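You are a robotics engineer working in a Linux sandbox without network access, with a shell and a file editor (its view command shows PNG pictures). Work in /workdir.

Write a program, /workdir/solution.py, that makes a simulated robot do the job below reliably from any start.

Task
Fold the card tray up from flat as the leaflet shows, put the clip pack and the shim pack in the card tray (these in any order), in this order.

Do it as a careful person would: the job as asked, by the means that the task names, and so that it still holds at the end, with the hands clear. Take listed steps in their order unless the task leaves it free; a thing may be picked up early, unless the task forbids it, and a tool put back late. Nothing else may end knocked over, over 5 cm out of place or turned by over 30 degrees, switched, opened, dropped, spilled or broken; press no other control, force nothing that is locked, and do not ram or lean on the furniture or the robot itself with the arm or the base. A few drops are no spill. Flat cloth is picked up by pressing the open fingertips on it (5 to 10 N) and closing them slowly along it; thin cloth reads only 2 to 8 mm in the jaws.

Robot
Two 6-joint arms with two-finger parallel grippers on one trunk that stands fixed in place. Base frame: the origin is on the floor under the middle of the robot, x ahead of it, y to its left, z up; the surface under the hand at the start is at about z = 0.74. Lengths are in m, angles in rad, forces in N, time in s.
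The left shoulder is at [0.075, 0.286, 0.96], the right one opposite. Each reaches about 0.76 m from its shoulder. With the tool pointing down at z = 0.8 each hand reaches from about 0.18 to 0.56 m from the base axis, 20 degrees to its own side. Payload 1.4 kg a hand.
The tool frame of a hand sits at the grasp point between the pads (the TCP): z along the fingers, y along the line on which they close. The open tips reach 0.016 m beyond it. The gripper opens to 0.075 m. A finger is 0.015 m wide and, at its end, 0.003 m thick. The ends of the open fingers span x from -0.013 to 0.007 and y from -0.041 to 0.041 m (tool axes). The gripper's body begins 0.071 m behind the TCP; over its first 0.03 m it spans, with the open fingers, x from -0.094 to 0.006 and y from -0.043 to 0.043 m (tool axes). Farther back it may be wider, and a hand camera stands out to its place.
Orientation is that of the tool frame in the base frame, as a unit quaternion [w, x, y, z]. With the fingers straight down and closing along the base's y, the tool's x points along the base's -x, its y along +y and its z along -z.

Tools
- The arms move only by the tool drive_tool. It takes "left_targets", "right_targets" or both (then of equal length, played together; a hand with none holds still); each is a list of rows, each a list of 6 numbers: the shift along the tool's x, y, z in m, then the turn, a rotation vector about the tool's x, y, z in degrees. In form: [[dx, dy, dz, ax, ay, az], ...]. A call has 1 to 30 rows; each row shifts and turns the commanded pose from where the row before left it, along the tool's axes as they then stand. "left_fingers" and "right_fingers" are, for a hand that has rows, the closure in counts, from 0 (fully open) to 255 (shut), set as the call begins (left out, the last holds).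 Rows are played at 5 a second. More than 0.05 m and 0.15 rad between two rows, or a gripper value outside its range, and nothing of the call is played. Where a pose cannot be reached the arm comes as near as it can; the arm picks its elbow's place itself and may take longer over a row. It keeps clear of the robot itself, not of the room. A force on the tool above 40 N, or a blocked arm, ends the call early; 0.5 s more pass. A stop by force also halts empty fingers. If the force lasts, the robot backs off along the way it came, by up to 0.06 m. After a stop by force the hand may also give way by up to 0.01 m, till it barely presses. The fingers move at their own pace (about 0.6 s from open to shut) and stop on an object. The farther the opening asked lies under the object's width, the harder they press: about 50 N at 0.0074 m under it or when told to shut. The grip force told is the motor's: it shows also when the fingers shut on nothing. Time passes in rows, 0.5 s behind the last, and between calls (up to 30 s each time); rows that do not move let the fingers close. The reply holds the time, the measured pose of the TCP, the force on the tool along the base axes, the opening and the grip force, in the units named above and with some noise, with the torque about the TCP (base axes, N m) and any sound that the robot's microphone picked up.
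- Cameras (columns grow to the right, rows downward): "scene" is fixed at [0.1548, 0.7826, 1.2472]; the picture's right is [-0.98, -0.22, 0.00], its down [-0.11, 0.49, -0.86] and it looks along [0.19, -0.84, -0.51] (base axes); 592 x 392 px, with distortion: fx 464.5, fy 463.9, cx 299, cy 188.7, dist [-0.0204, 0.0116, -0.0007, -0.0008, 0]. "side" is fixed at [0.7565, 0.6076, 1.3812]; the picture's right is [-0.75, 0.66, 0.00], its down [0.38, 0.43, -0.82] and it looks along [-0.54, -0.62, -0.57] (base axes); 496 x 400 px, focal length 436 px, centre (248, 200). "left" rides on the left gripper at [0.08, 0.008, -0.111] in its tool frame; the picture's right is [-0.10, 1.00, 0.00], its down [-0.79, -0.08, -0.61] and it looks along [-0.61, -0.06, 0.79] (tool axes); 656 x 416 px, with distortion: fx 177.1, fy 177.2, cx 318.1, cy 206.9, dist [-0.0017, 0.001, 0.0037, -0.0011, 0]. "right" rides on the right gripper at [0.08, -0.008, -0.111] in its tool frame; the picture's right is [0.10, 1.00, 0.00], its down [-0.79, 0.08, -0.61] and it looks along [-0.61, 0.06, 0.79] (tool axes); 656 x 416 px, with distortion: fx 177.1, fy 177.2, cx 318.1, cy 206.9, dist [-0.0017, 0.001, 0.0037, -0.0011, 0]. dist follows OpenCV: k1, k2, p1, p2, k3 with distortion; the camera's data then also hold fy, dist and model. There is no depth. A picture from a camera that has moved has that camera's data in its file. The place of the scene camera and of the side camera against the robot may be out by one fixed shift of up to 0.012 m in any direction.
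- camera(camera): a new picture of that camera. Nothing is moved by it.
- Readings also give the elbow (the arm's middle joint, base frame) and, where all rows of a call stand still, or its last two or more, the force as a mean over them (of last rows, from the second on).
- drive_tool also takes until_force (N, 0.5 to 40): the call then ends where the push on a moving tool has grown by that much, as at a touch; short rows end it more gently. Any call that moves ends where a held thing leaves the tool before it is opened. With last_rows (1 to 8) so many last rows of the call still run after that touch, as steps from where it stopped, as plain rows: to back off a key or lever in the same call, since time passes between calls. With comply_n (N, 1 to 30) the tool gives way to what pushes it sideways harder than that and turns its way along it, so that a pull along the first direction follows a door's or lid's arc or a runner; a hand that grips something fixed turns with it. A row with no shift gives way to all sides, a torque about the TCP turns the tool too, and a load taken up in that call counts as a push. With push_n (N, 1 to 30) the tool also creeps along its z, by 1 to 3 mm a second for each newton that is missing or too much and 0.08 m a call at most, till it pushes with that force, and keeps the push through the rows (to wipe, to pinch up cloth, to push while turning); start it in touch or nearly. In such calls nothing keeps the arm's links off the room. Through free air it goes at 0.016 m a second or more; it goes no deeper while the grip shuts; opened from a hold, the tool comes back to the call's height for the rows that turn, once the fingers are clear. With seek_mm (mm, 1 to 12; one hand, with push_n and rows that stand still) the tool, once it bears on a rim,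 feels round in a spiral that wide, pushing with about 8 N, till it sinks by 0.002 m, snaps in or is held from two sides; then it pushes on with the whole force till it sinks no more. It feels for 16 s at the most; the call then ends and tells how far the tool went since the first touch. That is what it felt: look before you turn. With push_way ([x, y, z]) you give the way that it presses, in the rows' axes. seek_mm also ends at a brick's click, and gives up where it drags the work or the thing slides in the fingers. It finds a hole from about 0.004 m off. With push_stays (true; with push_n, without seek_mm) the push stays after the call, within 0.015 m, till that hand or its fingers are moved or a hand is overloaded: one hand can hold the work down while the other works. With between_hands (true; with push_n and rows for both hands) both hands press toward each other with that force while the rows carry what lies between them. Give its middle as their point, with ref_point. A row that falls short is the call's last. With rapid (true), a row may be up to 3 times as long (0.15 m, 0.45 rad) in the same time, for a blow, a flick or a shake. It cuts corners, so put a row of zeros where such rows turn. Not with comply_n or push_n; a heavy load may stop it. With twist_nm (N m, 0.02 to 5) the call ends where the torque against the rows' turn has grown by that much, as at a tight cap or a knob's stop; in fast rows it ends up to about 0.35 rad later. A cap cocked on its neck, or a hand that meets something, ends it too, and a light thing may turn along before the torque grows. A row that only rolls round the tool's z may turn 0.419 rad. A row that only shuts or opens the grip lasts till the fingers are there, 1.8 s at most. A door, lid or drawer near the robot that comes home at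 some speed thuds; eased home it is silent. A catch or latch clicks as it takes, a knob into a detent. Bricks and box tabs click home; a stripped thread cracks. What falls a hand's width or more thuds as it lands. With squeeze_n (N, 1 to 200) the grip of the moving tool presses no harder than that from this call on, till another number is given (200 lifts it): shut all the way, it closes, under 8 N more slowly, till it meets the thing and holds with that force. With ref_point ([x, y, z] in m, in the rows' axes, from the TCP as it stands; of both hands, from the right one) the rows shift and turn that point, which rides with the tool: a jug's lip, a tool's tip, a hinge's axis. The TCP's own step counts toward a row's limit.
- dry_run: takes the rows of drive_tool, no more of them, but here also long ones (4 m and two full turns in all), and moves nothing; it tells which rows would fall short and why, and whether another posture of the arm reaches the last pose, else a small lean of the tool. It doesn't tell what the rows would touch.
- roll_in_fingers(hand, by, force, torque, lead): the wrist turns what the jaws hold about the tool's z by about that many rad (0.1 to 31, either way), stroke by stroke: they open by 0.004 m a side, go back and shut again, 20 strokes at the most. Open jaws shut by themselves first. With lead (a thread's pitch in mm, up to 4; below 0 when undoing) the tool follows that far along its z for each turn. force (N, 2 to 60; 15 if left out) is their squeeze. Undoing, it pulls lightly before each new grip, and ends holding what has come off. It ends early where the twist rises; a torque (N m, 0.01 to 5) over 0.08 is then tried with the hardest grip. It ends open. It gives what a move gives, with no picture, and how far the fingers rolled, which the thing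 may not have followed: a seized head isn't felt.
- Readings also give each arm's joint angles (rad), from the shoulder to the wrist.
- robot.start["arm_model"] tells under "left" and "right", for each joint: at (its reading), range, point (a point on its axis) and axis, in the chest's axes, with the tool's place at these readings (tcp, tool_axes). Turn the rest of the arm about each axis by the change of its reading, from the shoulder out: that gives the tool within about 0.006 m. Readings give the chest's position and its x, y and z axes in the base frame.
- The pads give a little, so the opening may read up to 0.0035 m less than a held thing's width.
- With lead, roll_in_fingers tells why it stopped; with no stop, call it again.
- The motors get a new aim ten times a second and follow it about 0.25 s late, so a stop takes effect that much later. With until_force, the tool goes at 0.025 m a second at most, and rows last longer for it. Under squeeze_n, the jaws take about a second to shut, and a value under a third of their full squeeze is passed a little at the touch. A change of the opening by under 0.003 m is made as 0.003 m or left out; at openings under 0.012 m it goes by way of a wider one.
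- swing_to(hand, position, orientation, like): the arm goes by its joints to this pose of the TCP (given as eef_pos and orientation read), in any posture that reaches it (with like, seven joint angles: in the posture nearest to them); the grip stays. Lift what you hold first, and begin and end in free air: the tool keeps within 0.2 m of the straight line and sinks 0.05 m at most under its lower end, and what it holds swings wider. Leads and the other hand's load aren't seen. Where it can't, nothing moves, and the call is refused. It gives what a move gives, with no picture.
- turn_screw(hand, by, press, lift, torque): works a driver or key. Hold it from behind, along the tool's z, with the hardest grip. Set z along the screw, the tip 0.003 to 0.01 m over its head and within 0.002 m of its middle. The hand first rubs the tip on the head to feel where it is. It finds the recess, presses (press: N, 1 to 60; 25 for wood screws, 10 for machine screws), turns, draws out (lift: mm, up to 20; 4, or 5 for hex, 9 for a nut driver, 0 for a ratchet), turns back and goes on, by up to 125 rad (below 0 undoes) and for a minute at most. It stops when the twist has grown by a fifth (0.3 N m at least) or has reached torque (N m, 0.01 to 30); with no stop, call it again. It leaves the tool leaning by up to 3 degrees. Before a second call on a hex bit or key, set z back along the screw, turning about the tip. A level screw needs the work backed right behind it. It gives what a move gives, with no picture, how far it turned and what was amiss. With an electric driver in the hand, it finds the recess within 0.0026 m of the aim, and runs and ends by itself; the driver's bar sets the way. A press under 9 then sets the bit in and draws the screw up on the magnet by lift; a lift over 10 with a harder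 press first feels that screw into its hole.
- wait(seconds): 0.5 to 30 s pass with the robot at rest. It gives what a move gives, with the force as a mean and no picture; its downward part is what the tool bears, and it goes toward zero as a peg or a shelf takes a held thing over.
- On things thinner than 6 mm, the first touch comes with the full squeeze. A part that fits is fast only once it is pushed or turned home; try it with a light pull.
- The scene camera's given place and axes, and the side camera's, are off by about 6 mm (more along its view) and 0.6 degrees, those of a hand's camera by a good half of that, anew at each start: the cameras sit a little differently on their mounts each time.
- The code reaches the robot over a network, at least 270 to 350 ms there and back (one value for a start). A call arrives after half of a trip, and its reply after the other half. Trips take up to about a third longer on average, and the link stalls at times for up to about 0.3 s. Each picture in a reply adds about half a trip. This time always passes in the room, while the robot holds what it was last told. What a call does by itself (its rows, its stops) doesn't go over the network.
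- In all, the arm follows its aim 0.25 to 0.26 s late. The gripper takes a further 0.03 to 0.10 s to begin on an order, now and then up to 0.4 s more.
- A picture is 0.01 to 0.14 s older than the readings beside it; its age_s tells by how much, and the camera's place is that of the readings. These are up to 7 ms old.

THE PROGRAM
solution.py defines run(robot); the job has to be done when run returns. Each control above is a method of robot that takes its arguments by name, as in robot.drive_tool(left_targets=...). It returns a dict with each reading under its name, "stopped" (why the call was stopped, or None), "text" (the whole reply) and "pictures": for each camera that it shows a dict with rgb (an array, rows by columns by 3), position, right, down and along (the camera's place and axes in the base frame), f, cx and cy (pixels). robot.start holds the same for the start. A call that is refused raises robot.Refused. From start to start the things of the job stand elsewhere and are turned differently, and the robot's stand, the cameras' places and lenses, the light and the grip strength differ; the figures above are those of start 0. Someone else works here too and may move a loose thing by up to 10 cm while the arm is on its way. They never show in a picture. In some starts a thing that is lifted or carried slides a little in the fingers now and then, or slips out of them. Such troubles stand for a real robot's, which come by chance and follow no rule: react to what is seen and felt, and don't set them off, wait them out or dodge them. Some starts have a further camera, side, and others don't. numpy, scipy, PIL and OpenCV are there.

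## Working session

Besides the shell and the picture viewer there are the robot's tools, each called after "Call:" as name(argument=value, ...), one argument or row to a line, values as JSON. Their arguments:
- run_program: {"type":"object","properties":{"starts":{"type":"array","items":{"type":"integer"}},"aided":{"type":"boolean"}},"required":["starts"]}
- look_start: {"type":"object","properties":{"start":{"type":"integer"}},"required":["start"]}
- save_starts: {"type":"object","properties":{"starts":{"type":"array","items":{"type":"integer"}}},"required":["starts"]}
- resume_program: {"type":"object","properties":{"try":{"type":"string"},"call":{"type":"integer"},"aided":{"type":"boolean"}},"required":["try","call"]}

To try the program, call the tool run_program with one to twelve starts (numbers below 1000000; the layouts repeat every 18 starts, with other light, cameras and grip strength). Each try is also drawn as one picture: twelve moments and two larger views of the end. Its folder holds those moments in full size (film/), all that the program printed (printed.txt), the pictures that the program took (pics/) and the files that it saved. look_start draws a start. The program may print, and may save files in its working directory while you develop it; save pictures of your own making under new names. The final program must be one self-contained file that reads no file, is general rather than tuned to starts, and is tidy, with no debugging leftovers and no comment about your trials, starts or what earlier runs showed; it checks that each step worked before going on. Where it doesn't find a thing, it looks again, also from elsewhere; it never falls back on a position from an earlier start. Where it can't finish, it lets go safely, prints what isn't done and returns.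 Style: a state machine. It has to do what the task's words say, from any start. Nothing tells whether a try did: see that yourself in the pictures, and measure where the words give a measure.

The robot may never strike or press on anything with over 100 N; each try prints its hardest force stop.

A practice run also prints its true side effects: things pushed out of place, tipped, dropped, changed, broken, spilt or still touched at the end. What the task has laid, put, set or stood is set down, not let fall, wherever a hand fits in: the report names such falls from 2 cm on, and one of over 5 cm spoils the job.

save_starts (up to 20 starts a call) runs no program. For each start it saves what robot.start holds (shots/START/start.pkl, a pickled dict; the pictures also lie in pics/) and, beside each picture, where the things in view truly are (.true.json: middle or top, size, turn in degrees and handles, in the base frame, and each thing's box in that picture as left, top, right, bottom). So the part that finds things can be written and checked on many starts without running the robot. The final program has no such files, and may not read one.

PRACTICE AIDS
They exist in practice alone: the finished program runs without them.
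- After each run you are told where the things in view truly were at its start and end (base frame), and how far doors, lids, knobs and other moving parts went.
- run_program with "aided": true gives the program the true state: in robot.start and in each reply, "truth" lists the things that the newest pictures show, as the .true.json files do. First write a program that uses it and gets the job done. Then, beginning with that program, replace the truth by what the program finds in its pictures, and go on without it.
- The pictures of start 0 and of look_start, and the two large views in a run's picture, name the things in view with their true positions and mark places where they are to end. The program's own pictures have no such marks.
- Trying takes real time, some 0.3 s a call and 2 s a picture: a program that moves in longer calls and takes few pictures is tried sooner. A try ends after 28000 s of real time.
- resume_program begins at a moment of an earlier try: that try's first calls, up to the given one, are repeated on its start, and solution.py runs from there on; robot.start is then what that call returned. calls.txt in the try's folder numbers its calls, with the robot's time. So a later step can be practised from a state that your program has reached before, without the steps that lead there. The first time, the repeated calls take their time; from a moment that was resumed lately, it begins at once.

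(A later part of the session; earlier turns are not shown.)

```bash
cd /workdir; python3 build.py; cat solution.py | sed -n 1,620p
```

```text
1873 lines
"""Fold the card tray up from its blank, then put the clip pack and the shim pack into it.

Poses are 4x4 matrices in metres. The tray's frame lies in the middle of the top face of its
base, with X across the tray (away from the robot), Y along it (to the left) and Z up.
Points of the tray are written in millimetres and angles in degrees.
"""
import collections
import contextlib
import itertools

import cv2
import numpy as np
from scipy.optimize import least_squares, minimize
from scipy.spatial.transform import Rotation

HANDS = ('left', 'right')
SIGN = {'left': 1, 'right': -1}
OTHER = {'left': 'right', 'right': 'left'}
HAND_AT = {1: 'left', -1: 'right'}
NEAR, FAR = -1, 1
TABLE = 0.74
CARD = 0.003
DOWN = np.diag([-1.0, 1.0, -1.0])
TIP = (0.0, 0.0, 0.016)
OPEN = 75.0


class Trouble(Exception):
    """A step went wrong in a way that calls for letting go and looking again."""


# ---------------------------------------------------------------- geometry

def pose(R=np.eye(3), p=(0, 0, 0)):
    T = np.eye(4)
    T[:3, :3], T[:3, 3] = R, p
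    return T


def rot(vector):
    return Rotation.from_rotvec(vector).as_matrix()


def rotvec(R):
    return Rotation.from_matrix(R).as_rotvec()


def Rx(degrees):
    return rot([np.radians(degrees), 0, 0])


def Ry(degrees):
    return rot([0, np.radians(degrees), 0])


def Rz(degrees):
    return rot([0, 0, np.radians(degrees)])


def sind(degrees):
    return np.sin(np.radians(degrees))


def cosd(degrees):
    return np.cos(np.radians(degrees))


def inv(T):
    return pose(T[:3, :3].T, -T[:3, :3].T @ T[:3, 3])


def apply(T, points):
    return np.asarray(points, float) @ T[:3, :3].T + T[:3, 3]


def from_axes(axes, position):
    u, _, v = np.linalg.svd(np.array(axes, float).T)
    return pose(u @ v, position)


def from_six(six):
    return pose(rot(six[3:6]), six[:3])


def to_six(T):
    return np.r_[T[:3, 3], rotvec(T[:3, :3])]


def flat_pose(x, y, yaw, z=TABLE + CARD):
    return pose(Rz(yaw), (x, y, z))


def yaw_of(T):
    return np.degrees(np.arctan2(T[1, 0], T[0, 0]))


def wrap(degrees, period=180):
    return (degrees + period / 2) % period - period / 2


def raised(T, height):
    return pose(p=(0, 0, height / 1000)) @ T


def interpolate(start, ways, step, turn):
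    """Poses along straight lines through ways, at most step (m) and turn (rad) apart."""
    out = []
    for end in ways:
        shift, spin = end[:3, 3] - start[:3, 3], rotvec(start[:3, :3].T @ end[:3, :3])
        n = int(np.ceil(max(np.linalg.norm(shift) / step, np.linalg.norm(spin) / turn, 1e-6)))
        out += [pose(start[:3, :3] @ rot(spin * k / n), start[:3, 3] + shift * k / n) for k in range(1, n + 1)]
        start = end
    return out


def tool(point, yaw=0, rx=0, ry=0, at=TIP):
    """The downward tool with its point `at` on `point` (mm), turned by yaw, then leant about X and Y."""
    R = Ry(ry) @ Rx(rx) @ Rz(yaw) @ DOWN
    return pose(R, np.array(point) / 1000 - R @ np.array(at))


class Kinematics:
    """The six moving joints of one arm, as robot.start describes them."""
    MOVING = [0, 1, 3, 4, 5, 6]
    ELBOW_STRETCHED = 0.45

    def __init__(self, model, chest):
        self.zero, self.limits, points, axes = (
            np.array(model[key], float)[self.MOVING] for key in ('at', 'range', 'point', 'axis'))
        self.limits[2, 0] = self.ELBOW_STRETCHED
        self.points = points + chest
        self.axes = axes / np.linalg.norm(axes, axis=1)[:, None]
        self.skews = [np.cross(np.eye(3), axis) for axis in self.axes]
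        self.tool = from_axes(model['tool_axes'], np.array(model['tcp']) + chest)

    def chain(self, q):
        """The tool's pose, and each joint's axis and a point on it."""
        T, link = np.eye(4), np.eye(4)
        axes, points = np.zeros((6, 3)), np.zeros((6, 3))
        for i, (turn, K) in enumerate(zip(q - self.zero, self.skews)):
            axes[i] = T[:3, :3] @ self.axes[i]
            points[i] = T[:3, :3] @ self.points[i] + T[:3, 3]
            link[:3, :3] = np.eye(3) + np.sin(turn) * K + (1 - np.cos(turn)) * K @ K
            link[:3, 3] = self.points[i] - link[:3, :3] @ self.points[i]
            T = T @ link
        return T @ self.tool, axes, points

    def forward(self, q):
        return self.chain(q)[0]

    def jacobian(self, q):
        T, axes, points = self.chain(q)
        return T, np.vstack([np.cross(axes, T[:3, 3] - points).T, axes.T])

    def inverse(self, goal, q, margin=-0.1, turn_weight=0.2):
        """Joint angles near q for the goal, and the shift and turn that remain."""
        weight = np.array([1, 1, 1] + [turn_weight] * 3)
        for _ in range(60):
            T, J = self.jacobian(q)
            error = np.r_[goal[:3, 3] - T[:3, 3], rotvec(goal[:3, :3] @ T[:3, :3].T)]
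            J = J * weight[:, None]
            free = np.ones(6)
            for _ in range(2):
                dq = np.linalg.solve((J * free).T @ (J * free) + 1e-5 * np.eye(6), free * (J.T @ (error * weight)))
                free *= ~((q <= self.limits[:, 0] + margin) & (dq < 0) | (q >= self.limits[:, 1] - margin) & (dq > 0))
            if np.abs(dq).max() < 5e-5:
                break
            q = np.clip(q + dq * min(1, 0.4 / np.abs(dq).max()),
                        self.limits[:, 0] + margin, self.limits[:, 1] - margin)
        return q, np.linalg.norm(error[:3]), np.linalg.norm(error[3:])


# ---------------------------------------------------------------- the tray's blank

WALL_CREASE, WALL_HEIGHT = 66.5, 61.5
EAR_CREASE = 105.0
OUTER_CREASE, TOP_CREASE, INNER_CREASE, FLAP_END = 108.2, 171.3, 178.0, 237.3
FLAP = ('outer', 'top', 'inner')
FOLDS = ([('wall', side) for side in (NEAR, FAR)]
         + [('ear', side, end) for side in (NEAR, FAR) for end in (1, -1)]
         + [(part, end) for end in (1, -1) for part in FLAP])
FLAT = dict.fromkeys(FOLDS, 0.0)
LOCKED = (90, 81, 98)
FLAP_SHAPES = ((0, 0, 0), (0, 0, 10), (22, 0, 9), (40, 10, 10), (55, 35, 25), (52, 34, 68), (75, 60, 85), LOCKED)


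def hinge(R, x, y):
    """The turn R about the point (x, y) of the blank's middle plane."""
    point = np.array([x / 1000, y / 1000, -CARD / 2])
    return pose(R, point - R @ point)


def panels(angles):
    """Corners (m) of every panel at these fold angles. A panel's crease joins its last and first corner."""
    def corners(T, outline):
        return apply(T, np.c_[np.array(outline) / 1000, np.full(len(outline), -CARD / 2)])

    def strip(T, end, near, far, near_half, far_half):
        return corners(T, [(-near_half, end * near), (-far_half, end * far), (far_half, end * far),
                           (near_half, end * near)])

    out = {'base': strip(np.eye(4), 1, -OUTER_CREASE, OUTER_CREASE, WALL_CREASE, WALL_CREASE)}
    for side in (NEAR, FAR):
        T = hinge(Ry(-side * angles['wall', side]), side * WALL_CREASE, 0)
        rim = WALL_CREASE + WALL_HEIGHT
        out['wall', side] = corners(T, [(side * x, y * EAR_CREASE) for x, y in
                                        ((WALL_CREASE, -1), (rim, -1), (rim, 1), (WALL_CREASE, 1))])
        for end in (1, -1):
            ear = [(126.3, EAR_CREASE), (123, 141.5), (110.6, 165.5), (71, 165.5), (70, EAR_CREASE)]
            out['ear', side, end] = corners(T @ hinge(Rx(end * angles['ear', side, end]), 0, end * EAR_CREASE),
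                                            [(side * x, end * y) for x, y in ear])
    for end in (1, -1):
        T = np.eye(4)
        for part, near, far, halves in (('outer', OUTER_CREASE, TOP_CREASE, (67.7, 67.7)),
                                        ('top', TOP_CREASE, INNER_CREASE, (64.2, 64.2)),
                                        ('inner', INNER_CREASE, FLAP_END, (64.2, 61))):
            T = T @ hinge(Rx(end * angles[part, end]), 0, end * near)
            out[part, end] = strip(T, end, near, far, *halves)
    return out


def slabs(angles):
    """The panels with the card's thickness."""
    out = []
    for corners in panels(angles).values():
        normal = np.cross(corners[1] - corners[0], corners[-1] - corners[0])
        normal *= CARD / 3 / np.linalg.norm(normal)
        out.append(np.vstack([corners + normal, corners - normal]))
    return out


def draw_blank():
    """The flat blank at 1 px/mm, rows along Y: 1 on bare card, 0 on the table, the slots and the printed frame."""
    half, fine = np.array([150, 260]), 8
    picture = np.zeros((2 * half[::-1] + 1) * fine, np.float32)

    def pixels(points):
        return [np.round((np.array(points) + half) * fine + (fine - 1) / 2).astype(np.int32)]

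    for corners in panels(FLAT).values():
        cv2.fillPoly(picture, pixels(corners[:, :2] * 1000), 1)
    frame = []
    for sx, sy in ((1, 1), (-1, 1), (-1, -1), (1, -1)):
        for y0, y1, x0, x1, value in ((98.7, 103.3, 21.3, 49, 0), (237, 240.5, 25, 45, 1)):
            cv2.fillPoly(picture, pixels(np.array([(x0, y0), (x0, y1), (x1, y1), (x1, y0)]) * (sx, sy)), value)
        frame += [(sx * (46.4 + 6 * cosd(a)), sy * (79.2 + 6 * sind(a))) for a in np.linspace(0, 90, 6)[::sx * sy]]
    cv2.polylines(picture, pixels(frame), True, 0, int(1.6 * fine))
    return cv2.resize(picture, None, fx=1 / fine, fy=1 / fine, interpolation=cv2.INTER_AREA)


# ---------------------------------------------------------------- pictures

CARD_WARMTH = 0.37


def blur(image, sigma):
    return cv2.GaussianBlur(image, (0, 0), sigma)


def disc(size):
    return cv2.getStructuringElement(cv2.MORPH_ELLIPSE, (size, size))


def grid(half_x, half_y, step):
    """Points (m) of a level plane as a picture, rows along Y; the arguments are in mm."""
    x, y = np.meshgrid(np.arange(-half_x, half_x + step / 2, step), np.arange(-half_y, half_y + step / 2, step))
    return np.stack([x, y, 0 * x], -1) / 1000


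class View:
    """A picture, its lens, and its colours measured against the grey of the room."""

    def __init__(self, picture):
        self.lens = picture
        self.pose = from_axes([picture[key] for key in ('right', 'down', 'along')], picture['position'])
        red, green, blue = np.log(picture['rgb'].astype(np.float32) + 3).transpose(2, 0, 1)
        self.light = (red + green + blue) / 3
        warm, greenish = red - blue, green - (red + blue) / 2
        soft_warm, soft_light = blur(warm, 1.5), blur(self.light, 1.5)
        bright = (soft_light > np.percentile(soft_light, 90) - 0.9) & (picture['rgb'].max(2) < 250)
        grey = np.percentile(soft_warm[bright], 30)
        for _ in range(3):
            neutral = bright & (np.abs(soft_warm - grey) < 0.15)
            grey = np.median(soft_warm[neutral])
        glare = np.clip((blur(picture['rgb'].max(2).astype(np.float32), 1) - 243) / 10, 0, 1)
        self.warm = (warm - grey * (1 - glare)) * (1 + 0.4 * glare)
        self.greenish = greenish - np.median(greenish[neutral])
        self.card = np.where(blur(self.greenish, 1) < 0.2, self.warm / CARD_WARMTH, 0).astype(np.float32)
        self.white = np.exp(np.median(soft_light[neutral]))
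        dark = (soft_warm - grey < CARD_WARMTH / 2) & (np.exp(soft_light) < 0.6 * self.white)
        dark = cv2.morphologyEx(dark.astype(np.uint8), cv2.MORPH_OPEN, disc(7))
        self.clear = 1 - cv2.dilate(dark, disc(9)).astype(np.float32)

    def coloured(self):
        """A mask over everything green or yellow, with the labels on it."""
        mask = cv2.morphologyEx((blur(self.greenish, 1) > 0.18).astype(np.uint8), cv2.MORPH_OPEN, np.ones((2, 2)))
        for outline in cv2.findContours(mask, cv2.RETR_EXTERNAL, cv2.CHAIN_APPROX_SIMPLE)[0]:
            cv2.fillConvexPoly(mask, cv2.convexHull(outline), 1)
        return mask

    def project(self, points):
        """Pixels of points that are given in the camera's frame."""
        lens = self.lens
        depth = np.maximum(points[..., 2], 1e-3)
        x, y = points[..., 0] / depth, points[..., 1] / depth
        k1, k2, p1, p2, k3 = lens.get('dist', np.zeros(5))
        r = np.minimum(x * x + y * y, 6)
        scale = 1 + r * (k1 + r * (k2 + r * k3))
        xs, ys = np.clip(x, -3, 3), np.clip(y, -3, 3)
        return np.stack([lens['f'] * (x * scale + 2 * p1 * xs * ys + p2 * (r + 2 * xs * xs)) + lens['cx'],
                         lens.get('fy', lens['f']) * (y * scale + p1 * (r + 2 * ys * ys) + 2 * p2 * xs * ys)
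                         + lens['cy']], -1)

    def on_plane(self, pixel, height):
        """Roughly where a pixel's ray meets a level plane, or None if it does not."""
        lens = self.lens
        ray = self.pose[:3, :3] @ np.r_[(pixel - (lens['cx'], lens['cy'])) / lens['f'], 1]
        return self.pose[:3, 3] + ray * (height - self.pose[2, 3]) / ray[2] if ray[2] < -0.1 else None

    def sample(self, T, points, *maps):
        """The maps' values at a grid of points, which T takes into the camera's frame."""
        at = self.project(apply(T, points)).astype(np.float32)
        return [cv2.remap(m, at[..., 0], at[..., 1], cv2.INTER_LINEAR) for m in maps]


def match(evidence, template, yaws, step):
    """Slide and turn a template over the evidence; both are centred pictures with step mm a pixel.

    Gives the best score and the template's pose against the evidence's centre.
    """
    size = int(np.hypot(*template.shape)) | 1
    padded = cv2.copyMakeBorder(evidence, *[size // 2] * 4, cv2.BORDER_CONSTANT)
    centre = (np.array(template.shape[::-1]) - 1) / 2
    best = (-np.inf, None)
    for yaw in yaws:
        turn = cv2.getRotationMatrix2D(tuple(centre), -float(yaw), 1)
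        turn[:, 2] += size // 2 - centre
        _, score, _, at = cv2.minMaxLoc(
            cv2.matchTemplate(padded, cv2.warpAffine(template, turn, (size, size)), cv2.TM_CCORR))
        if score > best[0]:
            x, y = (at - (np.array(evidence.shape[::-1]) - 1) / 2) * step / 1000
            best = (score, flat_pose(x, y, yaw, 0))
    return best


def shrink(image, step):
    """Every step-th pixel of a centred picture, smoothed, with the centre kept."""
    rows, columns = (np.array(image.shape) // 2) % step
    return np.ascontiguousarray(blur(image, step / 2)[rows::step, columns::step])


def find_blank(sights, blank, span, yaws):
    """Search (view, frame) pairs for the blank's outline; gives the share matched and its pose in the frame."""
    step = 5
    points = grid(*span, step)
    votes, weight = 0, 0
    for view, T in sights:
        card, clear = view.sample(T, points, np.clip(blur(view.card, 1), 0, 1), view.clear)
        votes, weight = votes + clear * (2 * card - 1), weight + clear
    inside = shrink(cv2.copyMakeBorder(blank, *[20] * 4, cv2.BORDER_CONSTANT), step)
    template = 2 * inside - cv2.dilate(inside, disc(15))
    score, found = match(votes / np.maximum(weight, 1), template, yaws, step)
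    return score / np.abs(template).sum(), found


def align(view, T, template, sigmas, mask=1.0, prior=(0.02, 0.1)):
    """Refine the pose T (in the camera's frame) of a flat template, 1 px/mm, from coarse to fine.

    Gives the pose, the correlation reached and the information matrix of the pose.
    """
    points = grid(*np.array(template.shape[::-1]) // 2, 1)
    card = np.clip(view.card, -0.3, 1.3)
    for sigma in sigmas:
        seen, clear = view.sample(T, points, card, view.clear)
        clear = ((clear > 0.99) * mask).astype(np.float32)
        cover = blur(clear, sigma)
        seen, wanted = (blur(image * clear, sigma) / (cover + 1e-4) for image in (seen, template))
        used = np.zeros(clear.shape, bool)
        stride = max(1, int(sigma / 1.5))
        used[::stride, ::stride] = True
        used &= (cover > 0.8) & (clear > 0)
        if used.sum() < 100:
            return T, 0.0, None
        gy, gx = (g[used] for g in np.gradient((seen + wanted) / 2, 0.001))
        x, y, _ = points[used].T
        eye = inv(T)[:3, 3]
        gz = (gx * (x - eye[0]) + gy * (y - eye[1])) / eye[2]
        J = np.stack([gx, gy, gz, gz * y, -gz * x, gy * x - gx * y, -wanted[used], -np.ones(len(x)), -x, -y], 1)
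        error = (wanted - seen)[used]
        trust = 10 / (1 + ((points[used] - eye) ** 2).sum(1) / 0.15 ** 2)
        weight = trust
        for _ in range(3):
            information = (J.T * weight) @ J + np.diag([prior[0] ** -2] * 3 + [prior[1] ** -2] * 3 + [10, 10, 1, 1])
            change = np.linalg.solve(information, (J.T * weight) @ error)
            weight = trust / (1 + ((error - J @ change) / 0.15) ** 2)
        T = T @ from_six(change)
    (a, both), (_, b) = np.cov(seen[used], wanted[used])
    return T, both / np.sqrt(a * b + 1e-12), information[:6, :6]


def find_fingertip(view, guess, along):
    """The pixel of a dark finger's end near guess, or None; along is the finger's way in the picture."""
    fine = 4
    across = np.array([-along[1], along[0]])
    a, b = np.meshgrid(np.arange(-20 * fine, 20 * fine + 1) / fine, np.arange(-18 * fine, 26 * fine + 1) / fine)
    at = (guess + a[..., None] * across - b[..., None] * along).astype(np.float32)
    patch = cv2.remap(np.exp(view.light), at[..., 0], at[..., 1], cv2.INTER_CUBIC)
    finger, ground = np.percentile(patch[-6 * fine:], 8), np.median(patch[:20 * fine])
    count, labels = cv2.connectedComponents((patch < (finger + ground) / 2).astype(np.uint8))
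    roots = np.bincount(labels[-1], minlength=count) * (np.arange(count) > 0)
    if ground < 1.5 * finger or not roots.any():
        return None
    shape = labels == roots.argmax()
    top = np.argmax(shape.sum(1) >= 1.5 * fine)
    end = shape[top + 2 * fine:top + 5 * fine]
    if top < 2 or not end.size or not 3 * fine < end.sum(1).mean() < 10 * fine:
        return None
    return guess + a[0][np.nonzero(end)[1]].mean() * across - b[top, 0] * along


# ---------------------------------------------------------------- the robot

STIFFNESS = np.array([80, 80, 80, 10, 10, 10.0])
FRICTION_LAG = np.array([0.005, 0.023, 0.015, 0.015, 0.013, 0.012])
LINK_WEIGHTS = np.array([1.5, 1.2, 1.3])[:, None] * [0, 0, -9.8]
# Spread of an arm's errors: joint zeros, flange (shift, turn), shoulder (shift, turn), sag, play.
ARM_SPREAD = np.r_[0.02, 0.025, 0.025, 0.03, 0.03, 0.04, [0.004] * 3, [0.02] * 3, [0.005] * 3, [0.012] * 3,
                   0.004, 0.006, 0.012, 0.004, 0.002, 0.002, 0.003, 0.003, 0.003]
ARM_DRIFT = np.r_[[0.001] * 3, [0.002] * 3, np.zeros(21)]
FINGER_ENDS = np.array([[0.006, 0.0392, 0.0155], [0.006, -0.0392, 0.0155]])

HAND_CORNERS = np.array([(x, side * y, z) for side in (1, -1) for x, y, z in (
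    (0, 0.04, 0.016), (-0.098, 0.045, -0.06), (0.007, 0.045, -0.06), (0.1, 0.022, -0.098), (0.105, 0.022, -0.15),
    (-0.06, 0.04, -0.17))])
TRUNK = np.array([[-0.1, -0.462, 0.7], [0.181, 0.462, 0.875]])


def hand_points(gap=OPEN):
    """Points along the edges of a hand whose jaws stand gap mm apart, in the tool's frame."""
    edges = [((-98, 45, -72), (7, 45, -72)), ((7, 22, -98), (105, 22, -98)), ((-60, 40, -170), (30, 40, -170))]
    for bulge in (0, 1):
        tip, waist, root = (gap / 2 + bulge * thickness for thickness in (3, 11, 20))
        edges += [((6, tip, 16), (7, root, -58)), ((0, tip, 16), (-40, waist, -19)),
                  ((-40, waist, -19), (-98, root, -50))]
    points = np.vstack([np.linspace(a, b, 11) for a, b in edges]) / 1000
    return np.vstack([points, points * (1, -1, 1)])


BULK = np.vstack([hand_points(gap) for gap in (0, 25, 50)])


def inside(points, low, high):
    return ((points > low) & (points < high)).all(-1)


def apart(a, b):
    """Room between two hands at the poses a and b, along the line between them."""
    way = a[:3, 3] - b[:3, 3]
    way /= np.linalg.norm(way)
    return (apply(a, HAND_CORNERS) @ way).min() - (apply(b, HAND_CORNERS) @ way).max()


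class Arm:
    """One soft arm: what it reads, what it was told, and how its true pose differs from both."""

    def __init__(self, hand, start):
        self.hand = hand
        self.kin = Kinematics(start['arm_model'][hand], np.array(start['chest position']))
        self.errors = np.zeros(len(ARM_SPREAD))
        self.lag = np.array([0.85 * FRICTION_LAG, -0.85 * FRICTION_LAG])
        self.sightings = ([], [])
        self.fingers = np.eye(4)
        self.read(start)
        self.mount = inv(View(start['pictures'][hand]).pose) @ self.reading
        self.command = self.reading
        self.relax()

    def read(self, reply):
        self.reading = pose(Rotation.from_quat(np.roll(reply[self.hand + '_orientation'], -1)).as_matrix(),
                            reply[self.hand + '_eef_pos'])
        self.q = self.kin.inverse(self.reading, np.array(reply[self.hand + '_joint angles'])[self.kin.MOVING])[0]
        self.gap = 1000 * reply[self.hand + '_grip_width']

    def relax(self):
        """Take the present pose as the goal, with no push."""
        self.goal, self.aim = self.now(), self.q
        self.way, self.push = np.zeros(6), np.zeros(6)

    def flange(self, q, errors, strain=0):
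        """The tool's pose as its camera's mount has it, for joint readings q and these errors."""
        _, axes, points = self.kin.chain(q)
        masses = np.array([(points[1] + points[2]) / 2, (points[2] + points[3]) / 2, points[5]])
        dq = errors[:6] + errors[21:] * strain
        for j in (1, 2, 3):
            dq[j] += errors[17 + j] * axes[j] @ np.cross(masses[j - 1:] - points[j], LINK_WEIGHTS[j - 1:]).sum(0)
        middle = pose(p=(0.35, 0, 0.8))
        return middle @ from_six(errors[12:18]) @ inv(middle) @ self.kin.forward(q + dq) @ from_six(errors[6:12])

    def strain(self):
        return np.tanh((self.kin.inverse(self.command, self.q)[0] - self.q) / 0.005)

    def now(self):
        return self.flange(self.q, self.errors, self.strain()) @ self.fingers

    def solve(self, T, q, margin=0.05):
        """Joint readings that truly put the fingertip at T, and the turn (rad) it had to give up for that."""
        tip = pose(p=TIP)
        for _ in range(2):
            goal = self.kin.forward(q) @ inv(self.flange(q, self.errors) @ self.fingers) @ T
            q, shift, turn = self.kin.inverse(goal, q, margin)
            if shift > 0.001:
                for _ in range(2):
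                    offset = self.kin.forward(q)[:3, :3] @ tip[:3, 3]
                    q, shift, turn = self.kin.inverse(pose(goal[:3, :3], apply(goal, TIP) - offset), q, margin, 0.02)
        return q, (turn if shift < 0.003 else np.inf)

    def plan(self, path, push=None):
        """Commanded poses for a true path; they lead by the joints' lag and by what it takes to push."""
        before, out = self.push, []
        push = before if push is None else push
        aim, way = self.aim, self.way
        ramp = max(min(len(path), 4), int(np.ceil(np.linalg.norm((push - before)[:3]) / 4.5)))
        for i, T in enumerate(path + path[-1:] * (ramp - len(path))):
            q, turn = self.solve(T, aim)
            if turn > 0.17:
                raise Trouble('the %s hand cannot reach' % self.hand)
            aim, way = q, np.clip(way + (q - aim) / 0.003, -1, 1)
            wrench = before + (push - before) * min(1, (i + 1) / ramp)
            lead = np.abs(way) * np.where(way > 0, *self.lag) + self.kin.jacobian(q)[1].T @ wrench / STIFFNESS
            out.append(self.kin.forward(np.clip(q + lead, *self.kin.limits.T)))
        self.goal, self.aim, self.way, self.push = path[-1], aim, way, push
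        return out

    def fits(self, *poses):
        """Whether the hand reaches all these poses with ease and stays clear of the trunk."""
        q = self.aim
        for T in poses:
            q, turn = self.solve(T, q, 0.11)
            if turn > 0.01 or inside(apply(self.kin.forward(q), BULK), *TRUNK).any():
                return False
        return True

    def learn_lag(self):
        """After a move through free air, what is left of the way is the joints' lag."""
        rest = np.clip(self.aim - self.q, -0.04, 0.04)
        self.lag += 0.6 * rest * np.array([self.way > 0.9, self.way < -0.9])
        self.lag = np.clip(self.lag, [[-0.005], [-0.04]], [[0.04], [0.005]])

    def astray(self):
        """Whether the joints are farther from their aim than their lag explains."""
        return np.abs(self.aim - self.q).max() > 0.07

    def sight_fingers(self, view):
        """Find the open fingers' ends in a picture, and from them the fingers' place against the camera."""
        if self.gap < OPEN - 1:
            return
        for end, found in zip(FINGER_ENDS, self.sightings):
            guess, behind = view.project(apply(self.mount, [end, end - (0.003, 0, 0.01)]))
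            pixel = find_fingertip(view, guess, (guess - behind) / np.linalg.norm(guess - behind))
            if pixel is not None:
                found.append(pixel)
        if all(self.sightings):
            pixels = [np.median(found, 0) for found in self.sightings]

            def misfit(six):
                seen = view.project(apply(self.mount @ from_six(six), FINGER_ENDS))
                return np.r_[(seen - pixels).ravel() / 0.3, six[:3] / 0.003, six[3:] / 0.006]
            self.fingers = from_six(least_squares(misfit, np.zeros(6), x_scale=0.003).x)


class Rig:
    """Both arms and the tray's pose, estimated together from the hand cameras' pictures."""

    def __init__(self, robot):
        self.robot = robot
        self.arms = {hand: Arm(hand, robot.start) for hand in HANDS}
        self.tray = np.eye(4)
        self.spread = np.diag(np.r_[0.05, 0.05, 0.2, ARM_SPREAD, ARM_SPREAD] ** 2)
        self.clicks = 0

    def listen(self, reply):
        self.clicks += sum(line.count('click') for line in reply.get('text', '').splitlines() if 'heard' in line)
        return reply

    def take(self, reply):
        for arm in self.arms.values():
            arm.read(reply)
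        return self.listen(reply)

    def swing(self, hand, T):
        """Go to a pose by the joints, after which the arm's commanded pose is known again."""
        arm = self.arms[hand]
        quaternion = np.roll(Rotation.from_matrix(T[:3, :3]).as_quat(), 1)
        like = np.insert(arm.kin.inverse(T, arm.kin.zero)[0], 2, 0)
        try:
            reply = self.take(self.robot.swing_to(hand=hand, position=T[:3, 3].tolist(),
                                                  orientation=quaternion.tolist(), like=like.tolist()))
        except self.robot.Refused as refusal:
            raise Trouble(str(refusal))
        arm.command = arm.reading if reply['stopped'] else T
        arm.relax()

    def wait(self, seconds):
        self.take(self.robot.wait(seconds=seconds))

    def view(self, camera):
        """A new picture; a hand camera's pose is corrected for the arm's errors."""
        view = View(self.listen(self.robot.camera(camera=camera))['pictures'][camera])
        if camera in HANDS:
            arm = self.arms[camera]
            arm.q = arm.kin.inverse(view.pose @ arm.mount, arm.q)[0]
            view.pose = self.camera_pose(camera)
        return view

    def camera_pose(self, hand):
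        arm = self.arms[hand]
        return arm.flange(arm.q, arm.errors, arm.strain()) @ inv(arm.mount)

    def aimed(self, hand):
        """The tool's goal in the tray's frame."""
```

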